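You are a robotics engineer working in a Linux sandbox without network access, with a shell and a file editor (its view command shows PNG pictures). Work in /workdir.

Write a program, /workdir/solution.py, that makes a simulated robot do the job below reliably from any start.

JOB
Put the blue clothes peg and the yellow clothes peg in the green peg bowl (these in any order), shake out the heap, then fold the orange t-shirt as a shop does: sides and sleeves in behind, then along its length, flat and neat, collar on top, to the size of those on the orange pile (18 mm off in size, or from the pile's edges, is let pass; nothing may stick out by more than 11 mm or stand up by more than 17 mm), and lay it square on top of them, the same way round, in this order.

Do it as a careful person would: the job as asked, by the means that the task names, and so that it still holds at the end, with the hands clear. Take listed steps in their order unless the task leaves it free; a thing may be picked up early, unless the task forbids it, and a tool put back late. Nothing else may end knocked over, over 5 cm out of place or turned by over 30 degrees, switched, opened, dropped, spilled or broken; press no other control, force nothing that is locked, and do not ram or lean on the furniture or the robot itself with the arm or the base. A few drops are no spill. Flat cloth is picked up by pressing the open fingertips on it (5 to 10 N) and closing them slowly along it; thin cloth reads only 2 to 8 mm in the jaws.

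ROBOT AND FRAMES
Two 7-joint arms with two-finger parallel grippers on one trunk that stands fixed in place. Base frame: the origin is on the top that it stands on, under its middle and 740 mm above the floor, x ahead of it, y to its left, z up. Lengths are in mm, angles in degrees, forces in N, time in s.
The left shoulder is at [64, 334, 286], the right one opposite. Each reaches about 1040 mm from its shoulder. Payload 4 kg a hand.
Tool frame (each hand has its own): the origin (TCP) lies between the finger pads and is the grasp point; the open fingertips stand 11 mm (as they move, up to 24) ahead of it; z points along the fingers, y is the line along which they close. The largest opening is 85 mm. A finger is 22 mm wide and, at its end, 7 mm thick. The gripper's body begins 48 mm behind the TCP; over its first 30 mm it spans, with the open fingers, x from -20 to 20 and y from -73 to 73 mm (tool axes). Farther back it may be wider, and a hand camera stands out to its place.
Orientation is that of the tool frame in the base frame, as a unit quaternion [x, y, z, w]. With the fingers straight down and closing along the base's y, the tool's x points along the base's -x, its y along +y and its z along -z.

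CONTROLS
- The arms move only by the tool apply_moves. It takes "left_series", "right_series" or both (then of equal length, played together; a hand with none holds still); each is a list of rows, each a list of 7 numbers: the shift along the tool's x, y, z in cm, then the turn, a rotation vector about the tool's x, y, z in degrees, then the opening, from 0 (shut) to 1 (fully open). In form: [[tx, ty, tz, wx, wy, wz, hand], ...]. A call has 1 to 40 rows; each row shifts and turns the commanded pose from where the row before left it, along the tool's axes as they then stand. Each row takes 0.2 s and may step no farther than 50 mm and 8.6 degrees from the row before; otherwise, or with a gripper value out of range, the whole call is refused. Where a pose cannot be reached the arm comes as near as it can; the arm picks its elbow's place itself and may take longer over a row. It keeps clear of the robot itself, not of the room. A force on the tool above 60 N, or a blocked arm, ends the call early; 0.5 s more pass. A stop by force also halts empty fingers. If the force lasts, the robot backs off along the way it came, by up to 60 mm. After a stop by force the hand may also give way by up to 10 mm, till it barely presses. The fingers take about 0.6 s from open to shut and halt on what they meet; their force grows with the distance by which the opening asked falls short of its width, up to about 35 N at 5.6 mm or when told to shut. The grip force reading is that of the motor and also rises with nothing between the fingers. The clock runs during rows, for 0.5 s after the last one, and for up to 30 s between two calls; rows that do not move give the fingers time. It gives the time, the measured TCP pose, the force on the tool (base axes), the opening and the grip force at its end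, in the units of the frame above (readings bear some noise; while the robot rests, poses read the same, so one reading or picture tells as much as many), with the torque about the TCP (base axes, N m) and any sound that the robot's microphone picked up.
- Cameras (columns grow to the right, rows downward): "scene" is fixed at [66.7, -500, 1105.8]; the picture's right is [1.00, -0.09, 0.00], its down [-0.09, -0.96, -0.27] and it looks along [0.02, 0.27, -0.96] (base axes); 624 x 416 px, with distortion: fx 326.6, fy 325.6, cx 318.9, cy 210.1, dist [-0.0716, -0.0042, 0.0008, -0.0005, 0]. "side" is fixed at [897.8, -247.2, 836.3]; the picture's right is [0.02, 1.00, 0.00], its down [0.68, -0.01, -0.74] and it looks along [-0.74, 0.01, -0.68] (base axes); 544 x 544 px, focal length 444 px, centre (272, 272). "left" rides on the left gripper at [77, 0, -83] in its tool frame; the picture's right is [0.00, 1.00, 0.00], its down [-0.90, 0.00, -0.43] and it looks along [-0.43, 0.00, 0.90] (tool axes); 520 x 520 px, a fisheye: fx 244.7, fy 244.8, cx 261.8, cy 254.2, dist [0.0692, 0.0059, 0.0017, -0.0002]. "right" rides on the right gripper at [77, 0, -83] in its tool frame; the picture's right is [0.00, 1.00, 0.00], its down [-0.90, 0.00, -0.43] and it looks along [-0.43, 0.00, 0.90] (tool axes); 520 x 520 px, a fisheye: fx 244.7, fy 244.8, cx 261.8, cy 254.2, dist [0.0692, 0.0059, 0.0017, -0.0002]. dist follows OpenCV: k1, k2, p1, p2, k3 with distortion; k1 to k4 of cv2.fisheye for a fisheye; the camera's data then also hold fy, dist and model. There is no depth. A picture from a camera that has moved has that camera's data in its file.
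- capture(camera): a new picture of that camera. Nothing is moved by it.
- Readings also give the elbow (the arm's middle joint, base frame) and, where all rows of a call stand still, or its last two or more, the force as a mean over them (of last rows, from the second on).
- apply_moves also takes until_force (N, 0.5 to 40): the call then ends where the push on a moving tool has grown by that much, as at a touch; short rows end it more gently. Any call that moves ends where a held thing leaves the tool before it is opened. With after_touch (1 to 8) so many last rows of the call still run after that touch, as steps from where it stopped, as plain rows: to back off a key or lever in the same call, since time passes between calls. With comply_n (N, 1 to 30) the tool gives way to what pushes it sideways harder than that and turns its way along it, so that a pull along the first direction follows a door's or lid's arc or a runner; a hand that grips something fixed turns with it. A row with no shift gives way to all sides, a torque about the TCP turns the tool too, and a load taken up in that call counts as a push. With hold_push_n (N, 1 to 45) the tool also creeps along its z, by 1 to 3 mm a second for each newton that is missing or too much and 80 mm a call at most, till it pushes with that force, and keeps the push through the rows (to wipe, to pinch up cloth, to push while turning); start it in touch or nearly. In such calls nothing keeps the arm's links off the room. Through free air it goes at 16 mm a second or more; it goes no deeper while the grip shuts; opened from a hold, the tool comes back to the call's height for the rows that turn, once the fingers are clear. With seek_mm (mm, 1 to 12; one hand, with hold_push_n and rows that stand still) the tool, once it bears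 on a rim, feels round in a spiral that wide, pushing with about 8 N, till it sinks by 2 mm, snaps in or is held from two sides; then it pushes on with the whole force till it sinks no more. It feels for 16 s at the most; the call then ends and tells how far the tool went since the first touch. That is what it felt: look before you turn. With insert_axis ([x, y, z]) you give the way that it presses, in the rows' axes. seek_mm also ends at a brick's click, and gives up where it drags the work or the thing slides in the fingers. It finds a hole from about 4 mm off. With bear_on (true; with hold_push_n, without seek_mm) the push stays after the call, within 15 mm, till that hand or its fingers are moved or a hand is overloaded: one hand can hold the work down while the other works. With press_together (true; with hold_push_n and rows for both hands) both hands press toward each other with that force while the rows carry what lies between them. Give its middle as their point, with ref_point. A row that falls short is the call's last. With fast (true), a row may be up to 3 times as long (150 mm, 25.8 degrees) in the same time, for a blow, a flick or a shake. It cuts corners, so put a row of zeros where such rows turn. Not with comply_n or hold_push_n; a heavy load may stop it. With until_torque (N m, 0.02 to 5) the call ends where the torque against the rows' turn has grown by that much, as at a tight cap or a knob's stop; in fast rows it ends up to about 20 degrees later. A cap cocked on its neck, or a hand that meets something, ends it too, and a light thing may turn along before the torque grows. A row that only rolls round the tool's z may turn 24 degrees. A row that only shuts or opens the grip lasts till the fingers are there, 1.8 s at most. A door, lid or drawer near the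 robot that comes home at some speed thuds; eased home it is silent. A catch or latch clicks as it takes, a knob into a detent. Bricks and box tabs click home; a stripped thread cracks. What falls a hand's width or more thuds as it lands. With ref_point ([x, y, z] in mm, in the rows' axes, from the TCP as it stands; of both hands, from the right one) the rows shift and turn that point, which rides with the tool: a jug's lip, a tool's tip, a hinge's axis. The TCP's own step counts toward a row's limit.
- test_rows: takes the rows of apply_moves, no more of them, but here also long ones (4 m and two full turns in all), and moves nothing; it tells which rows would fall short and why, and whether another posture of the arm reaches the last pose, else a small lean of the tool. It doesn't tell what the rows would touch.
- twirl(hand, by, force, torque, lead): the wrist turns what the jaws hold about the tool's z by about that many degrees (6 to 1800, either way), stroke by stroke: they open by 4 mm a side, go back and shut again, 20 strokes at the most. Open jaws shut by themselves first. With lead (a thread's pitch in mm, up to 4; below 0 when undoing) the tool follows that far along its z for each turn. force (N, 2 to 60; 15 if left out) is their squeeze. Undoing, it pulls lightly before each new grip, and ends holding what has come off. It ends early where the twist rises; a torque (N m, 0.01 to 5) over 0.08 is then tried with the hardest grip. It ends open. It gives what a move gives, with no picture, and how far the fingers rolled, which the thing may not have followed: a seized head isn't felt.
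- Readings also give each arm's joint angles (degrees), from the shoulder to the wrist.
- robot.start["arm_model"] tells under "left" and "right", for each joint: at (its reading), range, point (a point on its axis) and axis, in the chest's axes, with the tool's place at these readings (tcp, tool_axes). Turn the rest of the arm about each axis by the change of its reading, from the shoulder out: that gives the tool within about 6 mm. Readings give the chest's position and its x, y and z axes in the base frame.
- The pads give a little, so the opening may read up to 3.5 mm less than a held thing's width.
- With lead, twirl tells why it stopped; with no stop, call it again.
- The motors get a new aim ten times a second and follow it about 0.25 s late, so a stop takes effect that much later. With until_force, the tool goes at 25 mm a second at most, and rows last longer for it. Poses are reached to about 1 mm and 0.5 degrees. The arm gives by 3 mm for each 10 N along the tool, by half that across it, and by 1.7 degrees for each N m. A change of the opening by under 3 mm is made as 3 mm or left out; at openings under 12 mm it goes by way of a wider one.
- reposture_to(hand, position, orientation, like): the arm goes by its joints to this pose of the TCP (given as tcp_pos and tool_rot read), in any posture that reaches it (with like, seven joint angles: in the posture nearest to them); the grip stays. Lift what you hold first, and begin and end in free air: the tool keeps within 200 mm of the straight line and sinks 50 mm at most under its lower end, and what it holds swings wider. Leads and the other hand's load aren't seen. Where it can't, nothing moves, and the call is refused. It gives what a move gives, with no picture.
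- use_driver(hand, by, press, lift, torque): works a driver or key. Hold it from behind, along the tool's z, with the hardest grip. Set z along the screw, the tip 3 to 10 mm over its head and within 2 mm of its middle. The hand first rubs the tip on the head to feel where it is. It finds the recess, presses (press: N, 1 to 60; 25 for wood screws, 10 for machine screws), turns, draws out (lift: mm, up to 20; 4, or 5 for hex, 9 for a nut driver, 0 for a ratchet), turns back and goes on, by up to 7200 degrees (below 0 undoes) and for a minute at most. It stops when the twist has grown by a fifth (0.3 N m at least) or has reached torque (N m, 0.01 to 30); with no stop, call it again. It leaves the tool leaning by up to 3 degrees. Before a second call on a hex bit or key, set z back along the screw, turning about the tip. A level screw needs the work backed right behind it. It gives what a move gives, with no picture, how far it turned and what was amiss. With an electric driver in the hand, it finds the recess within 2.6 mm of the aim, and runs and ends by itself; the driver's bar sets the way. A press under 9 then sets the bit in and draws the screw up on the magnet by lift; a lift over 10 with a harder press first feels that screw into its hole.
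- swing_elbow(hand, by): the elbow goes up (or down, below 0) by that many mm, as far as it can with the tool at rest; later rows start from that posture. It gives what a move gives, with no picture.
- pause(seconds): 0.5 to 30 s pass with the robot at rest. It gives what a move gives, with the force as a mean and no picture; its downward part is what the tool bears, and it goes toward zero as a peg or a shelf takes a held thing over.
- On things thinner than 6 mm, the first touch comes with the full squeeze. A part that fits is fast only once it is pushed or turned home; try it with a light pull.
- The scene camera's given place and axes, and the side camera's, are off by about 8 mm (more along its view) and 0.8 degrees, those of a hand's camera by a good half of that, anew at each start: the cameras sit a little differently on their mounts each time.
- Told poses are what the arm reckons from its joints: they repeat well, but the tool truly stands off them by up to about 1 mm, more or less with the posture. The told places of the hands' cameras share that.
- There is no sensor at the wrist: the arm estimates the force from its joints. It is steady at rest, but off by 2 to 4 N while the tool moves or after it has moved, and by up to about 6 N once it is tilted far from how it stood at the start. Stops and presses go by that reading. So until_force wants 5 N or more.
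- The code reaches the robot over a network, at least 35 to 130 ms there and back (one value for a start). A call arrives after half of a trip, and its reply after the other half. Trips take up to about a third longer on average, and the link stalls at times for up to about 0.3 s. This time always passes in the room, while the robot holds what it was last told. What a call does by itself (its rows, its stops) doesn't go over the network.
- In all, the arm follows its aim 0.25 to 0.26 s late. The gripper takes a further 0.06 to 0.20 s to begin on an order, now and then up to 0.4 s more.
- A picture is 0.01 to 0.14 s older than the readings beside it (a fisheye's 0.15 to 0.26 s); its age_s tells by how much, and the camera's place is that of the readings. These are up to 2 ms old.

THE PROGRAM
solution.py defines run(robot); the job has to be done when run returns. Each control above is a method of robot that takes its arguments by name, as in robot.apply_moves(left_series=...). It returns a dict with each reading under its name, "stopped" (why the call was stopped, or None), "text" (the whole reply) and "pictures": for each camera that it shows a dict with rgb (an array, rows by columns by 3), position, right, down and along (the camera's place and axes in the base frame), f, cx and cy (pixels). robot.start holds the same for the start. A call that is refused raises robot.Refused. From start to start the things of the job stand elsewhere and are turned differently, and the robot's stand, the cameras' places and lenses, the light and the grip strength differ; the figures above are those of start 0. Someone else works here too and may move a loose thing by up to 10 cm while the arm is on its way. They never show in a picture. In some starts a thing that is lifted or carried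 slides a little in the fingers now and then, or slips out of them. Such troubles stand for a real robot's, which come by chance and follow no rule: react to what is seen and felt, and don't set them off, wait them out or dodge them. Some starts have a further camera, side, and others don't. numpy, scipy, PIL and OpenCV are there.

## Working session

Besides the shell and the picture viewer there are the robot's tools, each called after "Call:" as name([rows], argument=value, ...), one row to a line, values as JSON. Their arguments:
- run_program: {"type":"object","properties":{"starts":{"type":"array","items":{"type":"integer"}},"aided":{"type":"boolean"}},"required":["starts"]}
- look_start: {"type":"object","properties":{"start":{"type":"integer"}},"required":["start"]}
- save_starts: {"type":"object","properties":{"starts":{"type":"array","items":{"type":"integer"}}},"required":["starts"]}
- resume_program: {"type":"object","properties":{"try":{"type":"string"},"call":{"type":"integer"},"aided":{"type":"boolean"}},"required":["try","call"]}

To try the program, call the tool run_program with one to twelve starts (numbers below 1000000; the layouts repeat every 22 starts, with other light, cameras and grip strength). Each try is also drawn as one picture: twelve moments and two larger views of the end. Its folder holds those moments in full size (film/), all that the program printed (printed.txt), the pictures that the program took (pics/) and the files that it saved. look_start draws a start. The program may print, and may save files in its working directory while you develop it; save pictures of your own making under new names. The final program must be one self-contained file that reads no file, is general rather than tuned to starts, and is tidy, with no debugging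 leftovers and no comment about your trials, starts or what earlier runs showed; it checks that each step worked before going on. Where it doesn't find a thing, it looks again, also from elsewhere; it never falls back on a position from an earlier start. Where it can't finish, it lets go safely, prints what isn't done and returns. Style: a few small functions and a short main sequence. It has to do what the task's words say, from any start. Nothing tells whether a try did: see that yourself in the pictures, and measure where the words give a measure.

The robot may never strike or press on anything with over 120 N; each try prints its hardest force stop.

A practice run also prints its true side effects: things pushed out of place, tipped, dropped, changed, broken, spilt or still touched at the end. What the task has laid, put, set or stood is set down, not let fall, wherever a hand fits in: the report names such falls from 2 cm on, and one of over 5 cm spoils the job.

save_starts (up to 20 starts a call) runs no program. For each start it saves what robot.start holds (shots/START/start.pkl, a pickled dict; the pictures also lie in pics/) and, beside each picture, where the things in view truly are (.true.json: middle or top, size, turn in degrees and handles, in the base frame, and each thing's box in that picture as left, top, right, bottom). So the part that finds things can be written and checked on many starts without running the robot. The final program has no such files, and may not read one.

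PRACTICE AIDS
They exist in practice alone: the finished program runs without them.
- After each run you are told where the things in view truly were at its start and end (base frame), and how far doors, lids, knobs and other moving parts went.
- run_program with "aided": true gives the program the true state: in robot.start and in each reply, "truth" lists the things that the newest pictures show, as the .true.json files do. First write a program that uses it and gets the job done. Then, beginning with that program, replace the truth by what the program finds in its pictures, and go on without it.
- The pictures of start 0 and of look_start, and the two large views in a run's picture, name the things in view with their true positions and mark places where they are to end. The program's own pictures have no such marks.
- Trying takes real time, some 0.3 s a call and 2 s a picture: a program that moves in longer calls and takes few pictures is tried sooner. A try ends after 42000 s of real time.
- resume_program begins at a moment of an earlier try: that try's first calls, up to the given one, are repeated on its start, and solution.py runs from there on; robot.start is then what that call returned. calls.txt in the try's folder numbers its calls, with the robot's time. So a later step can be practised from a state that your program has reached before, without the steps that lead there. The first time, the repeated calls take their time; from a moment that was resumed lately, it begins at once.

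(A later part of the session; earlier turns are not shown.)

View /tmp/a.png

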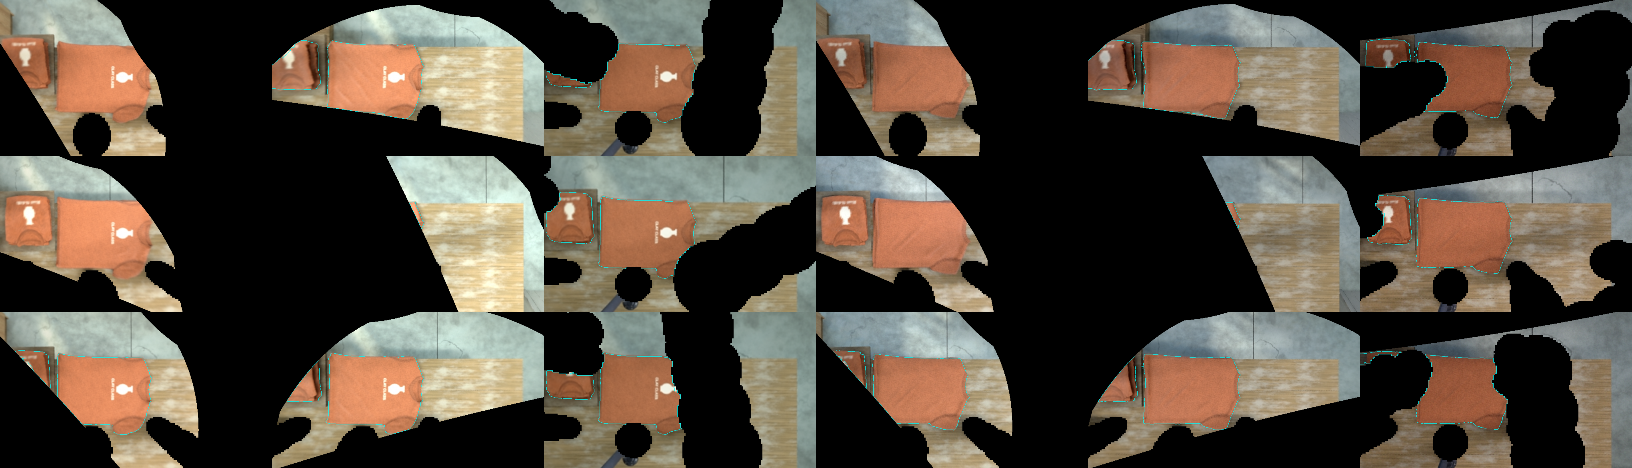

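```bash
cd /workdir && wc -l src/*.py && cat src/a_motion.py src/b_rig.py src/c_eyes.py
```

```text
  171 src/a_motion.py
  220 src/b_rig.py
  135 src/c_eyes.py
  197 src/d_find.py
  122 src/e_pegs.py
   89 src/f_cloth.py
  206 src/g_spread.py
  126 src/h_fold.py
   51 src/i_main.py
 1317 total
from collections import namedtuple
from contextlib import suppress

import cv2
import numpy as np
from scipy import ndimage, optimize
from scipy.spatial.transform import Rotation

HANDS = ("left", "right")
OTHER = {"left": "right", "right": "left"}
SIDE = {"left": 1, "right": -1}
UP = np.array([0.0, 0.0, 1.0])
JAWS = 85.0
CAMERA = 77.0
WRIST = 310.0
ELBOW = 38.0


class Setback(Exception):
    """A step did not work out."""


class OutOfReach(Setback):
    """The arms cannot take a planned way; they have not begun it."""


# ---------------------------------------------------------------- geometry

def vec(*parts):
    return np.array(parts, float)


def unit(v):
    return np.asarray(v, float) / np.linalg.norm(v)


def at(point, z):
    return vec(point[0], point[1], z)


def heading(v):
    return np.degrees(np.arctan2(v[1], v[0]))


def wrapped(angle):
    return (angle + 180) % 360 - 180


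def toward(angle):
    return vec(np.cos(np.radians(angle)), np.sin(np.radians(angle)), 0)


def turn(axis, angle):
    return Rotation.from_rotvec(unit(axis) * np.radians(angle)).as_matrix()


def aim(azimuth, elevation, roll=0.0):
    """Tool axes with the fingers pointing this way; without roll the camera is on top."""
    level = np.column_stack([UP, vec(0, -1, 0), vec(1, 0, 0)])
    return turn(UP, azimuth) @ turn(vec(0, -1, 0), elevation) @ level @ turn(UP, roll)


def tip_reach(opening):
    """How far the fingertips stand ahead of the TCP."""
    return np.interp(opening, [0, 25, 38, 51, 68, 85], [24.4, 24.1, 23.1, 21.2, 17.4, 11.4])


# ---------------------------------------------------------------- arms

Step = namedtuple("Step", "pos rot opening rows", defaults=(None, None, None, 1))


def touching(point, height, rot, opening=0.0, rows=1):
    """The step that brings the fingertips over a point."""
    return Step(at(point, height) - rot[:, 2] * tip_reach(opening), rot, opening, rows)


def filled(way, start):
    """The way with all that its steps leave out taken from the step before."""
    steps = [start]
    for step in way:
        steps.append(Step(*[old if new is None else new for old, new in zip(steps[-1], step)]))
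    return steps[1:]


def sampled(way, parts=8):
    """Positions and axes at even parts of each leg of a way."""
    share = np.arange(1, parts + 1)[:, None] / parts
    pos, rot = [way[0].pos[None]], [way[0].rot[None]]
    for a, b in zip(way, way[1:]):
        pos.append(a.pos + share * (b.pos - a.pos))
        rot.append(a.rot @ Rotation.from_rotvec(share * Rotation.from_matrix(a.rot.T @ b.rot).as_rotvec()).as_matrix())
    return np.concatenate(pos), np.concatenate(rot)


class Chain:
    """Kinematics of one arm, for many postures at once."""

    HAND_BALLS = np.array([[0, 0, -240], [0, 0, -170], [0, 0, -110], [0, 40, -65], [0, -40, -65],
                           [77, 0, -88], [55, 25, -165], [55, -25, -165], [0, 0, 0]], float)
    RADII = np.array([48, 48, 48, 48, 44, 42, 42, 42, 42, 44, 42, 24, 24, 34, 24, 24, 24], float)

    def __init__(self, model, chest):
        self.rest = np.radians(model["at"])
        self.low, self.high = np.radians(model["range"]).T
        self.points = np.array(model["point"]) + chest
        self.axes = np.array([unit(a) for a in model["axis"]])
        self.tcp = np.array(model["tcp"]) + chest
        self.tool = Rotation.from_matrix(np.array(model["tool_axes"]).T).as_matrix()
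        self.cross = np.array([np.cross(np.eye(3), a) for a in self.axes])
        self.foot = at(self.points[0], 0)

    def place(self, q):
        """TCP, tool axes, joint points and joint axes."""
        change = (q - self.rest)[..., None, None]
        turns = np.eye(3) + np.sin(change) * self.cross + (1 - np.cos(change)) * (self.cross @ self.cross)
        rot, shift = np.eye(3)[None], np.zeros((len(q), 3))
        points, axes = np.empty((2, len(q), 7, 3))
        for i in range(7):
            points[:, i], axes[:, i] = rot @ self.points[i] + shift, rot @ self.axes[i]
            rot = rot @ turns[:, i]
            shift = points[:, i] - rot @ self.points[i]
        return rot @ self.tcp + shift, rot @ self.tool, points, axes

    def solve(self, q, pos, rot, rounds):
        """Least joint motion to a pose, as the arm itself does it, and what is left over in mm."""
        for _ in range(rounds):
            tcp, tool, points, axes = self.place(q)
            miss = np.hstack([(pos - tcp) / 300, Rotation.from_matrix(rot @ tool.swapaxes(1, 2)).as_rotvec()])
            jac = np.concatenate([np.cross(axes, tcp[:, None] - points) / 300, axes], 2)
            step = (jac @ np.linalg.solve(jac.swapaxes(1, 2) @ jac + 5e-4 * np.eye(6), miss[..., None]))[..., 0]
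            step /= np.maximum(1, 2 * np.abs(step).max(1, keepdims=True))
            q = np.clip(q + step, self.low, self.high)
        return q, 300 * np.linalg.norm(miss, axis=1)

    def balls(self, q):
        """Middles of the balls that cover the arm."""
        tcp, tool, points, _ = self.place(q)
        share = np.arange(1, 5)[:, None] / 4
        links = [points[:, a, None] + share * (points[:, b, None] - points[:, a, None]) for a, b in ((1, 3), (3, 5))]
        return np.concatenate(links + [tcp[:, None] + self.HAND_BALLS @ tool.swapaxes(1, 2)], 1)

    def strain(self, tip, fingers):
        """How far the arm is from ease with the fingertips here, for each of these directions of the fingers."""
        wrist = tip - fingers * (WRIST + 20) - self.points[1]
        span, out = np.linalg.norm(wrist, axis=1), np.linalg.norm(wrist[:, :2], axis=1)
        upper, fore = np.linalg.norm(self.points[[3, 5]] - self.points[[1, 3]], axis=1)
        slope = np.arctan2(wrist[:, 2], out) - np.arccos(np.clip((span ** 2 + fore ** 2 - upper ** 2) / (2 * span * fore), -1, 1))
        forearm = np.c_[wrist[:, :2] * (np.cos(slope) / out)[:, None], np.sin(slope)]
        bend = np.degrees(np.arccos((forearm * fingers).sum(1).clip(-1, 1)))
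        return (np.maximum([span - 695, 275 - span, 220 - out, 3 * (bend - 98)], 0) ** 2).sum(0)

    def eased(self, step):
        """The step with the tool leant about its tip as far as the arm needs it; low down the jaws stay nearly level."""
        tip = step.pos + step.rot[:, 2] * tip_reach(step.opening)
        leans, awry = np.mgrid[-60:61:4, -60:61:4, :1].reshape(3, -1).T, 0
        if tip[2] < 80:
            level, awry = np.mgrid[-30:31, -4:5:4].reshape(2, -1)
            leans = np.outer(level, step.rot[:, 1]) + np.outer(awry, np.cross(UP, step.rot[:, 1]))
        turns = Rotation.from_rotvec(np.radians(leans))
        costs = (leans ** 2).sum(1) / 4 + 45 * awry ** 2 + self.strain(tip, turns.apply(step.rot[:, 2]))
        lean = turns[costs.argmin()].as_matrix()
        return step._replace(pos=tip + lean @ (step.pos - tip), rot=lean @ step.rot)

    def postures(self, pos, rot):
        """Postures with the elbow up that reach a pose."""
        bearing = np.radians(heading(pos - WRIST * rot[:, 2] - self.foot)) * self.axes[0, 2]
        seeds = [[bearing + swing, 0.6, swing * 1.2, 1.6, twist, bend, roll]
                 for swing in (-0.7, -0.35, 0, 0.35, 0.7) for twist, bend in ((0, 0.9), (0, -0.9)) for roll in (-2, 0, 2)]
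        q, miss = self.solve(np.array(seeds), pos, rot, 16)
        return q[miss < 1]


Plan = namedtuple("Plan", "merit room way posture track")


class Rig:
    """Both arms: readings, planning of postures and moves."""

    def __init__(self, robot):
        self.robot, self.state = robot, robot.start
        chest = vec(*robot.start["chest position"])
        self.chain = {h: Chain(robot.start["arm_model"][h], chest) for h in HANDS}
        self.asked = {h: self.opening(h) for h in HANDS}
        self.posts = {"mast": (vec(0, 0), 25, 2000), "mast foot": (vec(30, 0), 45, 110),
                      "room behind the left shoulder": (vec(-20, 700), 260, 2000)}
        self.walls = []

    def pos(self, hand):
        return vec(*self.state[hand + "_tcp_pos"])

    def rot(self, hand):
        return Rotation.from_quat(self.state[hand + "_tool_rot"]).as_matrix()

    def opening(self, hand):
        return self.state[hand + "_opening"]

    def force(self, hand):
        return vec(*self.state[hand + "_contact_force"])

    def joints(self, hand):
        return np.radians([self.state[hand + "_joint angles"]])

    def here(self, hand):
        return Step(self.pos(hand), self.rot(hand), self.asked[hand])

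    def tip(self, hand):
        return self.pos(hand) + self.rot(hand)[:, 2] * tip_reach(self.opening(hand))

    def holds(self, hand):
        return self.asked[hand] < 12 and self.opening(hand) > self.asked[hand] + 0.6

    def wait(self, seconds):
        self.state = self.robot.pause(seconds=seconds)

    def move(self, ways, pace=48.0, **options):
        """Plays the hands' ways together, leg by leg, at `pace` mm a row at most."""
        count = max(len(way) for way in ways.values())
        ways = {h: filled([Step()] + way + [Step()] * (count - len(way)), self.here(h)) for h, way in ways.items()}
        series = {h: [] for h in ways}
        for i in range(count):
            legs = {h: (w[i], w[i + 1], Rotation.from_matrix(w[i].rot.T @ w[i + 1].rot).as_rotvec()) for h, w in ways.items()}
            rows = int(np.ceil(max(max(np.linalg.norm(b.pos - a.pos) / pace, b.rows,
                                       np.degrees(np.linalg.norm(spin)) / max(8.4, pace / 5.9)) for a, b, spin in legs.values())))
            for h, (a, b, spin) in legs.items():
                for k in range(rows):
                    axes = a.rot @ Rotation.from_rotvec(spin * k / rows).as_matrix()
                    opening = np.clip((a.opening + (b.opening - a.opening) * (k + 1) / rows) / JAWS, 0, 1)
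                    series[h].append(np.r_[(b.pos - a.pos) @ axes / rows / 10, np.degrees(spin) / rows, opening].tolist())
        for first in range(0, len(series[h]), 40):
            part = {h: rows[first:first + 40] for h, rows in series.items()}
            fast = {"fast": True} if pace > 50 else {}
            self.state = self.robot.apply_moves(**{h + "_series": rows for h, rows in part.items()}, **options, **fast)
            self.asked.update({h: rows[-1][6] * JAWS for h, rows in part.items()})
            if self.state["stopped"]:
                return False
        return all(np.linalg.norm(self.pos(h) - way[-1].pos) < 15 for h, way in ways.items())

    def go(self, ways, pace=48.0):
        if not self.move(ways, pace):
            raise Setback(self.state["stopped"] or "a move fell short")

    def room(self, hand, q, others):
        """How well postures keep off joint limits and obstacles: below 0 they do not, 1 is ample."""
        chain = self.chain[hand]
        balls = chain.balls(q)
        gaps = [balls[..., 2] + np.where(np.arange(len(Chain.RADII)) < 16, 12, 99)]
        for centre, radius, height in [*self.posts.values(), (self.chain[OTHER[hand]].foot[:2], 55, 335)]:
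            gaps.append(np.hypot(np.maximum(np.linalg.norm(balls[..., :2] - centre, axis=2) - radius, 0),
                                 np.maximum(balls[..., 2] - height, 0)))
        own = np.hypot(np.linalg.norm(balls[..., :2] - chain.foot[:2], axis=2), np.maximum(balls[..., 2] - 286, 0)) - 52
        gaps.append(np.where(np.arange(len(Chain.RADII)) > 5, own, 999))
        gaps += [(balls - point) @ normal for point, normal in self.walls]
        if others is not None:
            gaps.append((np.linalg.norm(balls[:, :, None] - others, axis=3) - Chain.RADII).min(2))
        clear = (np.min(gaps, 0) - Chain.RADII).min(1)
        slack = np.degrees(np.minimum(q - chain.low, chain.high - q)) / vec(25, 15, 25, 8, 25, 12, 20)
        return np.minimum((clear - 10) / 40, slack.min(1) - 0.1), balls

    def trace(self, hand, q, ways, others=None):
        """Follows one way for each posture: the least room on it, the last postures and the balls all along."""
        cache = {id(way): way for way in ways}
        cache = {key: sampled(way) for key, way in cache.items()}
        pos, rot = (np.stack([cache[id(way)][k] for way in ways], 1) for k in (0, 1))
        least, track = np.ones(len(q)), []
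        for k in range(len(pos)):
            q, miss = self.chain[hand].solve(q, pos[k], rot[k], 3)
            room, balls = self.room(hand, q, None if others is None else others[min(k, len(others) - 1)])
            least = np.minimum(least, np.where(miss > 6, -miss / 20, room))
            track.append(balls)
        return least, q, np.stack(track, 1)

    def mind_elbows(self, ways):
        """Raises an elbow that has drifted, where the arm gets through these ways better for it."""
        ways = {h: [self.here(h)] + way for h, way in ways.items()}
        tracks = {h: self.trace(h, self.joints(h), [way])[2][0] for h, way in ways.items()}
        for hand, way in ways.items():
            q = np.r_[self.joints(hand), self.chain[hand].postures(way[0].pos, way[0].rot)]
            raised = np.argmin(4 * np.abs(q[:, 2]) + np.abs(q - q[0])[:, 4:].max(1))
            now, then = self.trace(hand, q[[0, raised]], [way, way], tracks.get(OTHER[hand]))[0]
            if now < min(0, then - 0.3):
                with suppress(self.robot.Refused):
                    self.state = self.robot.swing_elbow(hand=hand, by=150)

    def standing(self, hand):
        return self.chain[hand].balls(self.joints(hand))

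    def body(self, camera):
        """Balls (x, y, z, radius) that cover what this camera may see of the robot."""
        balls = [vec(0, 0, 50, 85)]
        for hand in HANDS:
            balls += [vec(*self.chain[hand].foot[:2], z, 58) for z in range(20, 320, 55)]
            if hand != camera:
                balls += [*np.c_[self.standing(hand)[0], 1.6 * Chain.RADII], vec(*self.pos(hand), 35 + self.opening(hand) / 2)]
        return np.array(balls)

    def plan(self, hand, ways, others=None):
        """The best of several ways (earlier ones are preferred) and the posture to begin it in."""
        ways = [[self.chain[hand].eased(step) for step in filled(way, self.here(hand))] for way in ways]
        starts = [self.chain[hand].postures(way[0].pos, way[0].rot) for way in ways]
        which = np.concatenate([np.full(len(q), i) for i, q in enumerate(starts)]).astype(int)
        if not len(which):
            return Plan(-99, -99, ways[0], None, None)
        starts = np.concatenate(starts)
        room, ends, track = self.trace(hand, starts, [ways[i] for i in which], others)
        awkward = (np.abs(starts[:, 2]) + np.abs(ends[:, 2])) / 8 + np.abs(starts - self.joints(hand)).max(1) / 12
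        merit = room + 2 * np.minimum(room, 0.25) - awkward - 0.4 * which / len(ways)
        best = merit.argmax()
        return Plan(merit[best], room[best], ways[which[best]], starts[best], track[best])

    def enter(self, hand, plan, others=None, detour=True):
        """Brings the hand to the first pose of a plan, straight if that leaves it room; returns the track ahead of it."""
        first = plan.way[0]
        room, q, _ = self.trace(hand, self.joints(hand), [[self.here(hand), first]], self.standing(OTHER[hand]))
        rest = self.trace(hand, q, [plan.way], others)[0]
        if min(room[0], rest[0]) < min(plan.room - 0.03, 0.6) or np.abs(q - plan.posture)[0, :3].max() > 0.6:
            try:
                self.state = self.robot.reposture_to(hand=hand, position=first.pos.tolist(), like=np.degrees(plan.posture).tolist(),
                                                     orientation=Rotation.from_matrix(first.rot).as_quat().tolist())
            except self.robot.Refused:
                if room[0] < -0.1 and detour:
                    self.stand_aside(hand)
                    return self.enter(hand, plan, others, detour=False)
                if room[0] < -0.1:
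                    raise Setback(f"the {hand} arm finds no way")
        self.go({hand: [first]})
        return self.trace(hand, self.joints(hand), [plan.way])[2][0]

    def begin(self, plans):
        """Goes to the beginnings of these plans and returns the rest of their ways."""
        if min(plan.room for plan in plans.values()) < -0.12:
            raise OutOfReach("a place is out of reach")
        free = {h: self.room(h, plan.posture[None], self.standing(OTHER[h]))[0][0] for h, plan in plans.items()}
        order = sorted(plans, key=free.get, reverse=True)
        if len(plans) > 1 and free[order[0]] < min(0.3, plans[order[0]].room - 0.05):
            self.stand_aside(order[1])
        tracks = {hand: plan.track for hand, plan in plans.items()}
        for hand in order:
            tracks[hand] = self.enter(hand, plans[hand], tracks.get(OTHER[hand]))
        return {hand: plan.way[1:] for hand, plan in plans.items()}

    def aside(self, hand):
        """A plan that takes this hand out of the other's way."""
        return self.plan(hand, [[Step(at(self.chain[hand].foot + 320 * toward(15 * SIDE[hand]), 400), aim(15 * SIDE[hand], -90))]])

    def stand_aside(self, hand):
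        self.enter(hand, self.aside(hand), detour=False)

    def one(self, ways, hands=HANDS):
        """Begins the best of these ways with the hand that suits it; returns that hand and the rest of the way."""
        plans = {h: self.plan(h, ways, self.aside(OTHER[h]).track) for h in hands}
        hand = max(plans, key=lambda h: plans[h].merit)
        plan = plans[hand]
        if self.trace(hand, plan.posture[None], [plan.way], self.standing(OTHER[hand]))[0][0] < plan.room - 0.01:
            self.stand_aside(OTHER[hand])
        return hand, self.begin({hand: plan})[hand]

    def pair(self, choices):
        """Plans for both hands, to be played together, from the ways that each has to choose from."""
        plans = {"left": self.plan("left", choices["left"])}
        for hand in ("right", "left", "right"):
            plans[hand] = self.plan(hand, choices[hand], plans[OTHER[hand]].track)
            if not -0.7 < plans[hand].room < 0.7:
                break
        return plans

    def both(self, options):
        """Begins the first of these pairs of choices that leaves ample room, else the best one."""
        best = None
        for rank, choices in enumerate(options):
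            plans = self.pair(choices)
            merit = min(plan.merit for plan in plans.values()) - 0.03 * rank
            if best is None or merit > best[0]:
                best = merit, plans
            if merit > 0.7:
                break
        return self.begin(best[1])


def first_in_reach(begin, variants):
    """Begins the first of these variants that the arms can reach."""
    for variant in variants[:-1]:
        with suppress(OutOfReach):
            return begin(variant)
    return begin(variants[-1])


def open_hands(rig, hands):
    for hand in hands:
        above = Step(at(rig.pos(hand), max(rig.pos(hand)[2], 230)), rig.rot(hand), 50)
        rig.move({hand: [Step(opening=max(rig.asked[hand], 30), rows=3), rig.chain[hand].eased(above)]})


# ---------------------------------------------------------------- cameras

CELL = 2.0
GRID = np.stack(np.meshgrid(np.arange(-220, 860, CELL), np.arange(-1000, 760, CELL), indexing="ij"), -1)


def blur(image, size):
    return cv2.GaussianBlur(image.astype(np.float32), (0, 0), size / CELL)


def grown(mask, by):
    """The mask widened by so many mm, or narrowed if that is below 0."""
    if by < 0:
        return ~grown(~mask, -by)
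    return cv2.distanceTransform((~mask).astype(np.uint8), cv2.DIST_L2, 5) <= by / CELL


def near(point, radius):
    return np.linalg.norm(GRID - point[:2], axis=2) < radius


def area(mask):
    return mask.sum() * CELL ** 2


def blobs(mask, least):
    """The connected parts of at least this area, the largest first."""
    labels = ndimage.label(mask)[0]
    sizes = np.bincount(labels.ravel())[1:] * CELL ** 2
    return [labels == i + 1 for i in np.argsort(-sizes)[:8] if sizes[i] >= least]


class View:
    """A picture (a hand's without its fingers), to be seen from straight above on the cells of GRID."""

    def __init__(self, picture, camera, mounts, body):
        self.picture, self.camera, self.mounts, self.body = picture, camera, mounts, body
        self.rgb = picture["rgb"][:int(picture["cy"]) + 22 if camera in HANDS else None].astype(np.float32)
        self.wood = self.wood_tint()

    def pose(self, error=None):
        """The camera's place and axes, with the error of its mount taken out."""
        error = self.mounts[self.camera] if error is None else error
        axes = np.array([self.picture[name] for name in ("right", "down", "along")])
        return self.picture["position"] + error[:3] @ axes, Rotation.from_rotvec(np.radians(error[3:])).as_matrix() @ axes

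    def pixels(self, points):
        lens = self.picture
        origin, axes = self.pose()
        x, y, z = np.moveaxis(((points - origin) @ axes.T).astype(np.float32), -1, 0)
        k, spread = [float(v) for v in lens.get("dist", [0] * 5)], np.hypot(x, y) + 1e-6
        angle = np.arctan2(spread, z)
        if lens.get("model") == "fisheye":
            scale = angle * np.polyval(k[::-1] + [1], angle ** 2) / spread
        else:
            scale = np.polyval([k[4], k[1], k[0], 1], np.tan(np.minimum(angle, 1)) ** 2) / np.maximum(z, 1)
        return [np.where(angle < 1.02, centre + focal * scale * offset, -9).astype(np.float32)
                for centre, focal, offset in ((lens["cx"], lens["f"], x), (lens["cy"], lens.get("fy", lens["f"]), y))]

    def hidden(self, points):
        """Which points lie behind the robot's own body."""
        rays, balls = points - self.picture["position"], self.body[:, :3] - self.picture["position"]
        along = rays @ balls.T / np.linalg.norm(rays, axis=2, keepdims=True)
        return (along > np.sqrt(np.maximum((balls ** 2).sum(1) - self.body[:, 3] ** 2, 0))).any(2)

    def top(self, height):
        """Log colours on the plane at this height, and which cells are in sight."""
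        points = np.dstack([GRID, np.full(GRID.shape[:2], height)])
        column, row = self.pixels(points)
        inside = (column > 0) & (column < self.rgb.shape[1] - 1) & (row > 0) & (row < len(self.rgb) - 1)
        hidden = self.hidden(points[2::4, 2::4]).repeat(4, 0).repeat(4, 1)
        return np.log(cv2.remap(self.rgb, column, row, cv2.INTER_LINEAR) + 4), inside & ~hidden

    def wood_tint(self):
        """The table's tint in this picture: the commonest one before the robot, unless that is the cloth's."""
        colour, seen = self.top(0)
        tints = -np.diff(colour[seen & (np.abs(GRID - (200, -150)) < (200, 600)).all(2)])
        counts = ndimage.gaussian_filter(np.histogram2d(*tints.T, bins=200, range=[(-1, 1)] * 2)[0], (3, 5))
        score = counts + 0.8 * np.roll(counts, (-37, -13), (0, 1))
        peak = vec(*np.unravel_index(score.argmax(), score.shape)) / 100 - 1
        alike = (np.abs(tints - peak) < (0.11, 0.25)).all(1)
        return np.median(tints[alike], 0) if alike.any() else peak

    def tints(self, height):
        """Redness (across the range of the wood's own tints), yellowness and log colours; NaN out of sight."""
        colour, seen = self.top(height)
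        colour[~seen] = np.nan
        red, yellow = np.moveaxis(-np.diff(colour) - self.wood, 2, 0)
        return red - 0.42 * yellow, yellow, colour


def grain(view):
    """The pattern of the bare table, and where it is seen."""
    red, yellow, _ = view.tints(0)
    red, yellow = blur(np.nan_to_num(red, nan=1), 4), blur(np.nan_to_num(yellow), 3)
    return yellow, (np.abs(red) < 0.07) & (np.abs(yellow) < 0.2)


def matches(first, second, half=18, slack=14):
    """Pairs of places at which two patterns show the same patch."""
    free = grown(first[1] & second[1], -CELL * (half + 10))
    pairs, wide = [], half + slack
    for i, j in np.argwhere(free[wide:-wide:half, wide:-wide:half]) * half + wide:
        fit = cv2.matchTemplate(second[0][i - wide:i + wide + 1, j - wide:j + wide + 1],
                                first[0][i - half:i + half + 1, j - half:j + half + 1], cv2.TM_CCOEFF_NORMED)
        peak = np.maximum(fit - fit.max() + 0.03, 0)
        if fit.max() > 0.9 and peak[1:-1, 1:-1].sum() > 0.999 * peak.sum():
            pairs.append([GRID[i, j], GRID[i, j] + (vec(*ndimage.center_of_mass(peak)) - slack) * CELL])
    return np.array(pairs).reshape(-1, 2, 2)


def mount_errors(views):
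    """How each camera sits on its mount (mm, degrees), such that all views agree on the table's pattern."""
    cameras = sorted({view.camera for view in views})
    spread = np.array([vec(5, 5, 6, 0.5, 0.5, 0.5) * (1 if camera in HANDS else 2) for camera in cameras])
    grains, links = [grain(view) for view in views], []
    for a, b in zip(*np.triu_indices(len(views), 1)):
        pairs = matches(grains[a], grains[b])
        links.append([(view, (np.c_[places, np.zeros(len(places))] - view.pose()[0]) @ view.pose()[1].T)
                      for view, places in ((views[a], pairs[:, 0]), (views[b], pairs[:, 1]))])

    def errors(guess):
        return dict(zip(cameras, guess.reshape(-1, 6) * spread))

    def landing(view, rays, guess):
        origin, axes = view.pose(errors(guess)[view.camera])
        rays = rays @ axes
        return origin[:2] - rays[:, :2] * origin[2] / rays[:, 2:]

    def misses(guess):
        return np.concatenate([guess] + [(landing(*a, guess) - landing(*b, guess)).ravel() / 2 for a, b in links])

    return errors(optimize.least_squares(misses, np.zeros(spread.size), loss="soft_l1").x)
```

```bash
cd /workdir && cat src/d_find.py src/e_pegs.py src/f_cloth.py
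```

```text
# ---------------------------------------------------------------- finding things

COLOURS = {
    "blue": lambda red, yellow: yellow < -0.36,
    "yellow": lambda red, yellow: (yellow > -0.04) & (red < -0.08) & (red + 0.42 * yellow > -0.18),
    "green": lambda red, yellow: (red + 0.42 * yellow < -0.26) & (yellow > -0.08),
    "tan": lambda red, yellow: (np.abs(red) < 0.045) & (yellow > -0.03) & (yellow < 0.2),
}


class Box(namedtuple("Box", "middle axis size")):
    """A rectangle: its middle, the heading of its first side and the lengths of its sides."""

    def point(self, along, across):
        return self.middle + along * toward(self.axis) + across * toward(self.axis + 90)

    def local(self, points):
        return (points[..., :2] - self.middle[:2]) @ turn(UP, self.axis)[:2, :2]

    def holds(self, points, margin=0.0):
        return (np.abs(self.local(points)) < self.size / 2 + margin).all(-1)


def boxed(mask, axis=0.0, height=0.0):
    """The least rectangle round a mask, with the first side nearest to this heading."""
    middle, size, angle = cv2.minAreaRect(GRID[mask].astype(np.float32))
    quarters = round((axis - angle) / 90)
    return Box(at(middle, height), angle + 90 * quarters, np.roll(size, quarters) + CELL)


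def agreed(sightings):
    """Of pairs (mask, in sight): the cells that are in the mask wherever they are in sight."""
    masks, seen = np.array(sightings).swapaxes(0, 1)
    return masks.any(0) & ~(seen & ~masks).any(0)


def coloured(views, name, height):
    tints = [view.tints(height)[:2] for view in views]
    return agreed([(COLOURS[name](blur(red, 1.5), blur(yellow, 1.5)), np.isfinite(blur(red, 1.5))) for red, yellow in tints])


def fabric(view, height):
    """Where this view shows orange cloth with its print, what is in sight, and the print alone."""
    red, yellow, colour = view.tints(height)
    washed_out = np.interp(np.exp(colour[..., 0]), [204, 244, 259], [0, 0.04, 0.115])
    orange, seen = blur(np.nan_to_num(red + washed_out), 1.5) > 0.16, np.isfinite(blur(red, 1.5))
    gaps = ndimage.label(seen & ~orange)[0]
    holes = (np.bincount(gaps.ravel())[gaps] * CELL ** 2 < 12000) & grown(orange, 40)
    shade = blur(np.where(orange, np.nan_to_num(colour[..., 0]), 0), 20) / (blur(orange, 20) + 1e-6)
    return orange | holes, seen, holes & (colour[..., 2] + view.wood.sum() > shade + 0.1)


def cloth(views, height):
    """Where cloth lies; the scene camera counts only where no hand sees."""
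    sightings = [fabric(view, height)[:2] for view in views]
    close = np.any([seen for view, (_, seen) in zip(views, sightings) if view.camera in HANDS], 0)
    return agreed([(mask, seen if view.camera in HANDS else seen & ~close) for view, (mask, seen) in zip(views, sightings)])


def find_table(views):
    """The table's top, as far to the left as the work goes; its axis points from the wall to the front edge."""
    parts = blobs(grown(grown(grown(coloured(views, "tan", 0), -4), 54), -50) & (GRID[..., 1] < 440), 2e5)
    if not parts:
        raise Setback("the table is not in sight")
    return min((boxed(parts[0], axis) for axis in (-30, 30)), key=lambda box: box.size[0])


def crossing(origins, points):
    """The place nearest to the rays from these origins through these points."""
    across = [np.eye(3) - np.outer(unit(p - o), unit(p - o)) for o, p in zip(origins, points)]
    return np.linalg.solve(sum(across), sum(a @ o for a, o in zip(across, origins)))


def squared(mask, axis, height):
    """The rectangle that follows the middle parts of the four sides of a rounded mask."""
    box = boxed(mask, axis, height)
    rim = box.local(GRID[mask & grown(~mask, CELL)])
    lines = []
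    for i, sign in ((0, 1), (0, -1), (1, 1), (1, -1)):
        side = rim[(sign * rim[:, i] > 0.25 * box.size[i]) & (np.abs(rim[:, 1 - i]) < 0.38 * box.size[1 - i])]
        lines.append(np.polyfit(side[:, 1 - i], side[:, i], 1))
    slopes, ends = np.array(lines).T
    ends = ends.reshape(2, 2)
    return Box(box.point(*ends.mean(1)), box.axis + np.degrees(slopes @ vec(-1, -1, 1, 1) / 4), ends @ vec(1, -1) + CELL)


def find_pile(views, where):
    """The top of the pile; its axis points from the collar over the print to the fold."""
    for part in blobs(cloth(views, 40) & where, 25000):
        box = boxed(part)
        prints = [(view.pose()[0], white & part) for view in views for _, seen, white in [fabric(view, 40)]
                  if seen[part].mean() > 0.97 and area(white & part) > 1000]
        if area(part) > 0.84 * box.size.prod() and box.size.max() < 300 and len(prints) > 1:
            mark = crossing([origin for origin, _ in prints], [at(GRID[white].mean(0), 40) for _, white in prints])
            return squared(blobs(cloth(views, mark[2] - 7) & grown(part, 20), 0)[0], heading(mark - box.middle), mark[2])


def print_on(views, top):
    """The print on top of the pile."""
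    return agreed([fabric(view, top.middle[2])[:0:-1] for view in views if view.camera in HANDS]) & top.holds(GRID)


def find_bowl(views, where):
    for part in blobs(grown(grown(coloured(views, "green", 45) & where, 10), -10), 3000):
        middle, radius = cv2.minEnclosingCircle(GRID[part].astype(np.float32))
        if radius < 80:
            return Box(at(middle, 45), 0, vec(2, 2) * radius)


def find_peg(views, where, colour):
    green = ndimage.binary_fill_holes(coloured(views, "green", 20))
    mask = coloured(views, colour, 20) & where & ~(grown(green, 5) & grown(~green, 5))
    for part in blobs(grown(grown(mask, 4), -4), 350):
        cells = GRID[part]
        axis = heading(np.linalg.eigh(np.cov(cells.T))[1][:, 1])
        low, high = np.percentile(Box(vec(0, 0), axis, None).local(cells), [1, 99], 0)
        length, width = high - low
        if 1.7 * width < length < 95:
            return Box(turn(UP, axis) @ at((low + high) / 2, 20), axis, high - low)


def find_shirt(views, where):
    """The outline of the loose shirt, and its print as far as that shows."""
    for part in blobs(grown(grown(cloth(views, 4) & where, -3), 3), 12000):
        return ndimage.binary_fill_holes(part), part & np.any([fabric(view, 4)[2] for view in views if view.camera in HANDS], 0)


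def relief(views, box):
    """Points on the surface within a box, at the heights where two views show the same weave."""
    along, across = np.meshgrid(*[np.arange(-side / 2, side / 2, 1.5) for side in box.size])
    places = box.point(along[..., None], across[..., None])

    def weave(view, rise):
        light = np.log(cv2.remap(view.rgb, *view.pixels(places + rise * UP), cv2.INTER_CUBIC).sum(2).clip(1))
        detail = blur(light, 1.6) - blur(light, 6)
        return detail / np.sqrt(blur(detail ** 2, 6) + 1e-9)

    rises = np.arange(-6, 70, 1.5)
    fits = np.array([blur(weave(views[0], rise) * weave(views[1], rise), 14) for rise in rises])
    heights = ndimage.median_filter(rises[fits.argmax(0)][::4, ::4], 5)
    return (places[::4, ::4] + heights[..., None] * UP)[fits.max(0)[::4, ::4] > 0.25]


class Eyes:
    """Takes pictures; at first it learns how the cameras sit and where the table is."""

    def __init__(self, rig):
        self.rig, self.mounts = rig, {camera: np.zeros(6) for camera in HANDS + ("scene",)}
        first = [View(rig.state["pictures"][camera], camera, self.mounts, rig.body(camera)) for camera in self.mounts]
        self.learn_table(first)
        self.latest = self.look_round()
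        self.mounts.update(mount_errors(first[:2] + self.latest))
        self.learn_table(first[:2] + self.latest)

    def learn_table(self, views):
        self.table = find_table(views)
        self.top = self.table.holds(GRID, 10)
        self.rig.walls = [(self.table.point(ELBOW - self.table.size[0] / 2, 0), toward(self.table.axis))]

    def snap(self, camera):
        return View(self.rig.robot.capture(camera=camera)["pictures"][camera], camera, self.mounts, self.rig.body(camera))

    def lookout(self, hand, spot, apart, height, least):
        """The way that aims this hand's camera at a spot, from as near above it as the arm comes with ease."""
        foot = self.rig.chain[hand].foot
        way = at(spot, 0) + vec(0, SIDE[hand] * apart / 2, 0) - foot
        reach = np.clip(np.linalg.norm(way), least, 620)
        slant = np.degrees(np.arctan2((at(spot, 0) - foot) @ unit(way) - reach, height + 80))
        return [Step(at(foot + unit(way) * (reach - CAMERA), height), aim(heading(way), slant - 92))]

    def look(self, spots, apart=0, height=400):
        choices = {hand: [self.lookout(hand, spot, apart, height, least) for least in (320, 500)] for hand, spot in spots.items()}
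        if len(spots) > 1:
            self.rig.both([choices])
        else:
            self.rig.one(*choices.values(), hands=spots)
        self.rig.wait(0.5)
        return [self.snap(hand) for hand in spots]

    def look_round(self):
        right = self.rig.chain["right"].foot + 350 * toward(self.table.axis - 66)
        return self.look({"left": (380, 200), "right": right}) + [self.snap("scene")] + self.look_at((335, -120))

    def look_at(self, spot):
        """Pictures from both hands, side by side over a spot."""
        return self.look(dict.fromkeys(HANDS, spot), apart=280) + [self.snap("scene")]

    def find(self, name, finder, views):
        """What a finder sees in these views, or else on a new look round."""
        found = finder(views)
        if found is None:
            found = finder(self.look_round())
        if found is None:
            raise Setback(f"the {name} is not in sight")
        return found


# ---------------------------------------------------------------- pegs

def take_peg(rig, eyes, colour, peg):
    """Looks at the peg from close by and grips it across; returns the hand that holds it."""
    rots = [aim(peg.axis + half, -90) for half in (0, 180)]
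    hand, way = rig.one([[touching(peg.middle - 50 * rot[:, 0], 150, rot, 36), touching(peg.middle, 12, rot, 36)] for rot in rots])
    rig.wait(0.5)
    peg = find_peg([eyes.snap(hand)], near(peg.middle, 70), colour)
    if peg is None or peg.size[0] < 55:
        raise Setback(f"the {colour} peg has moved")
    yaw = heading(way[0].rot[:, 0])
    rot = rig.chain[hand].eased(touching(peg.middle, 12, aim(yaw + wrapped(2 * (peg.axis - yaw)) / 2, -90), 36)).rot
    rig.go({hand: [touching(peg.middle, 75, rot, 36), touching(peg.middle, 32, rot, 36, rows=2)]})
    rig.move({hand: [touching(peg.middle, 0, rot, 36)]}, pace=2.5, until_force=6)
    floor = rig.tip(hand)[2]
    rig.go({hand: [touching(peg.middle, floor + 3, rot, 36), Step(opening=10, rows=4), Step(rows=3)]})
    rig.go({hand: [Step(rig.pos(hand) + 140 * UP, rows=5)]})
    if not 11 < rig.opening(hand) < 26:
        raise Setback(f"the {colour} peg is not in the jaws")
    return hand


def lower_into_bowl(rig, eyes, hand, bowl, offset):
    """Sets the held peg down in the bowl, lying along y, this far ahead of the middle."""
    rots = [aim(yaw, -90) for yaw in (-90, 90)]
    for _ in range(3):
        ways = [[touching(bowl.middle - CAMERA * rot[:, 0], 170, rot, 10), touching(bowl.middle, 20, rot, 10)] for rot in rots]
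        _, way = rig.one(ways, [hand])
        rig.wait(0.5)
        before, bowl = bowl, eyes.find("bowl", lambda views: find_bowl(views, eyes.top), [eyes.snap(hand)])
        if np.linalg.norm(bowl.middle - before.middle) < 15:
            break
    spot, rot = bowl.middle + vec(offset, 0, 0), way[0].rot
    rig.go({hand: [touching(spot, 95, rot, 10), touching(spot, 60, rot, 10, rows=2)]})
    rig.move({hand: [touching(spot, 6, rot, 10)]}, pace=2.5, until_force=5)
    rig.go({hand: [Step(rig.pos(hand) + UP, opening=26, rows=3), Step(rows=2), Step(rig.pos(hand) + 60 * UP, rows=4), touching(spot, 170, rot, 26)]})


def stow_peg(rig, eyes, colour, offset, stowed):
    """One attempt at a peg; true if it lies in the bowl already, where the other one may have come to hide it."""
    def finder(views):
        return find_peg([view for view in views if view.camera in HANDS], eyes.top, colour)

    if colour in stowed and not (finder(eyes.latest) or finder(eyes.look_round())):
        return True
    bowl = eyes.find("bowl", lambda views: find_bowl(views, eyes.top), eyes.latest)
    peg = eyes.find(colour + " peg", finder, eyes.latest)
    if np.linalg.norm((peg.middle - bowl.middle)[:2]) < bowl.size[0] / 3:
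        stowed.add(colour)
        return True
    stowed.discard(colour)
    hand = take_peg(rig, eyes, colour, peg)
    lower_into_bowl(rig, eyes, hand, bowl, offset)
    eyes.latest = eyes.look({hand: rig.tip(hand)}, height=260)
    return False


def put_back(rig, eyes):
    """After a setback, sets down a peg that is still held, lifts the hands and looks round."""
    for hand in HANDS:
        if rig.holds(hand):
            rig.move({hand: [touching(rig.tip(hand), 2, rig.rot(hand), rig.asked[hand])]}, pace=5, until_force=5)
    open_hands(rig, HANDS)
    eyes.latest = eyes.look_round()


def stow_pegs(rig, eyes):
    """Goes on until both pegs are seen in the bowl."""
    stowed = set()
    for _ in range(12):
        try:
            if all(stow_peg(rig, eyes, colour, offset, stowed) for colour, offset in (("blue", -13), ("yellow", 13))):
                return
        except Setback as setback:
            print("Taking the peg anew:", setback)
            put_back(rig, eyes)
    raise Setback("a peg does not get into the bowl")


# ---------------------------------------------------------------- board

def board_rims(eyes, pile):
    """How far to the right and left of the pile's middle the board under pile and bowl ends."""
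    bowl = eyes.find("bowl", lambda views: find_bowl(views, eyes.top), eyes.latest)
    return -pile.size[1] / 2 - 33, max(pile.local(bowl.middle)[1] + bowl.size[0] / 2, pile.size[1] / 2) + 16


def push_board(rig, pile, goal, rims):
    """Sets two fingertips down behind the end of the board, and slides it until the pile is at the goal."""
    along, across = pile.local(goal.middle)
    rim = rims[int(across < 0)]
    slant = np.clip(along / across, -0.3, 0.3)
    contact = 0.6 * slant * (rim - np.mean(rims))
    start, end = pile.point(contact, rim - 45 * np.sign(across)), goal.point(contact + slant * across - along, rim)
    back = unit(at(start - end, 0))
    places = [(start, 160, pile), (start, 25, pile), (start, 6, pile), (end, 6, goal), (end + 12 * back, 10, goal), (end + 25 * back, 160, goal)]
    hand, way = rig.one([[touching(place, z, turn(vec(0, 1, 0), lean) @ aim(box.axis + quarter, -90), JAWS) for place, z, box in places]
                         for lean in (0, 3) for quarter in (90, -90)])
    rig.go({hand: way[:1]})
    if not rig.move({hand: way[1:2]}, until_force=8):
        raise Setback("there is no room beside the board")
    rig.go({hand: way[2:3]}, pace=20)
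    rig.go({hand: way[3:]})


def slide_board(rig, eyes, pile, goal, rims):
    """Slides the board until the pile stands at the goal; returns the pile as it is seen there."""
    for _ in range(5):
        views = eyes.look_at(pile.middle)
        tops = eyes.find("pile", lambda seen: blobs(cloth(seen, 50) & near(pile.middle, 400), 25000) or None, views)
        top = min(tops, key=lambda part: np.linalg.norm(pile.local(GRID[part].mean(0))))
        pile = pile._replace(middle=at(GRID[top].mean(0), pile.middle[2]))
        length = abs(pile.local(goal.middle)[1])
        if length < 18:
            return pile
        share = 0.6 if length > 280 else 1
        stage = Box(*[now + share * (then - now) for now, then in zip(pile, goal)])
        push_board(rig, pile, stage, rims)
        pile = stage
    raise Setback("the board does not slide to its place")


# ---------------------------------------------------------------- handling cloth

Bar = namedtuple("Bar", "middle height facing half lean splay opening rows", defaults=(0, 0, 0, 1))


def bar_end(bar, side, yaw):
    """The step for the hand at one end of the line between two pinches; the jaws close across that line."""
    across = toward(bar.facing + 90)
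    rot = turn(across, bar.lean) @ turn(toward(bar.facing), -side * bar.splay) @ aim(bar.facing + 90 * side + yaw, -90)
    return touching(at(bar.middle, 0) + side * bar.half * across, bar.height, rot, bar.opening, bar.rows)


def bar_on(first, second, facing):
    """The bar between two points on the table, facing as nearly this way as it can."""
    turned = (heading(second - first) - facing) % 180 - 90
    return Bar((at(first, 0) + at(second, 0)) / 2, 0, facing + turned, np.linalg.norm(second - first) / 2)


def descent(bar, opening=40):
    return [bar._replace(height=bar.height + above, opening=opening, rows=rows) for above, rows in ((170, 1), (70, 1), (9, 2), (0, 2))]


def begin_bars(rig, routes, twists=(0,)):
    """Begins one of these routes with both hands; where they must, the jaws stand askew by one of the twists."""
    def begin(twist):
        yaws = dict.fromkeys([0, 180, twist, 180 + twist, -twist, 180 - twist])
        return rig.both([{hand: [[bar_end(bar, swap * SIDE[hand], yaw) for bar in bars] for yaw in yaws] for hand in HANDS}
                         for bars in routes for swap in (1, -1)])

    return first_in_reach(begin, twists)


def part(ways, first, last=None):
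    return {hand: way[first:last] for hand, way in ways.items()}


def check_hold(rig, hands):
    if not all(rig.holds(hand) for hand in hands):
        raise Setback("the shirt is not in the jaws")


def pinch(rig, ways):
    """Presses the open fingertips on the cloth and closes them; returns the rest of the ways."""
    rig.go(part(ways, 0, 1))
    free = {hand: rig.force(hand)[2] for hand in ways}
    rig.go(part(ways, 1, 2))
    for _ in range(3):
        room = {hand: rig.pos(hand)[2] - way[2].pos[2] - 11 * abs(way[2].rot[2, 0]) for hand, way in ways.items()}
        sink = {hand: min(room[hand] - 0.5, 5, (7 - rig.force(hand)[2] + free[hand]) * 0.6) for hand in ways}
        if max(np.abs(list(sink.values()))) < 2:
            break
        rig.go({hand: [Step(rig.pos(hand) - sink[hand] * UP)] for hand in ways})
    rig.go({hand: [Step(rig.pos(hand) + 2 * UP, opening=0), Step(rows=2)] for hand in ways})
    check_hold(rig, ways)
    return part(ways, 3)


def carry(rig, ways, pace=48.0):
    rig.mind_elbows(ways)
    rig.go(ways, pace)
    check_hold(rig, ways)


def shake(rig, hands, swing, times):
    rests = {hand: rig.here(hand) for hand in hands}
    rig.move({hand: [rig.chain[hand].eased(rest._replace(pos=rest.pos + swing)), Step(), rest, Step()] * times + [Step(rows=2)]
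              for hand, rest in rests.items()}, pace=145)


def stretch(rig, most):
    """Draws the hands apart until the cloth between them is taut; returns half their distance."""
    line = unit(rig.tip("left") - rig.tip("right"))
    slack = max(most - np.linalg.norm(rig.tip("left") - rig.tip("right")), 0) / 2
    rig.move({hand: [Step(rig.pos(hand) + SIDE[hand] * slack * line)] for hand in HANDS}, pace=5, until_force=5)
    return np.linalg.norm(rig.tip("left") - rig.tip("right")) / 2


def widened(ways, by):
    """Two hands' ways, each so much farther from the other."""
    return {hand: [own._replace(pos=own.pos + by * unit(at(own.pos - other.pos, 0))) for own, other in zip(way, ways[OTHER[hand]])]
            for hand, way in ways.items()}


def letting_go(bar, drift):
    return [bar._replace(middle=bar.middle + drift, height=bar.height + 5, opening=36, rows=3),
            bar._replace(middle=bar.middle + 2 * drift, height=bar.height + 50, opening=50, rows=2),
            bar._replace(middle=bar.middle + 2 * drift, height=bar.height + 180, opening=50)]
```

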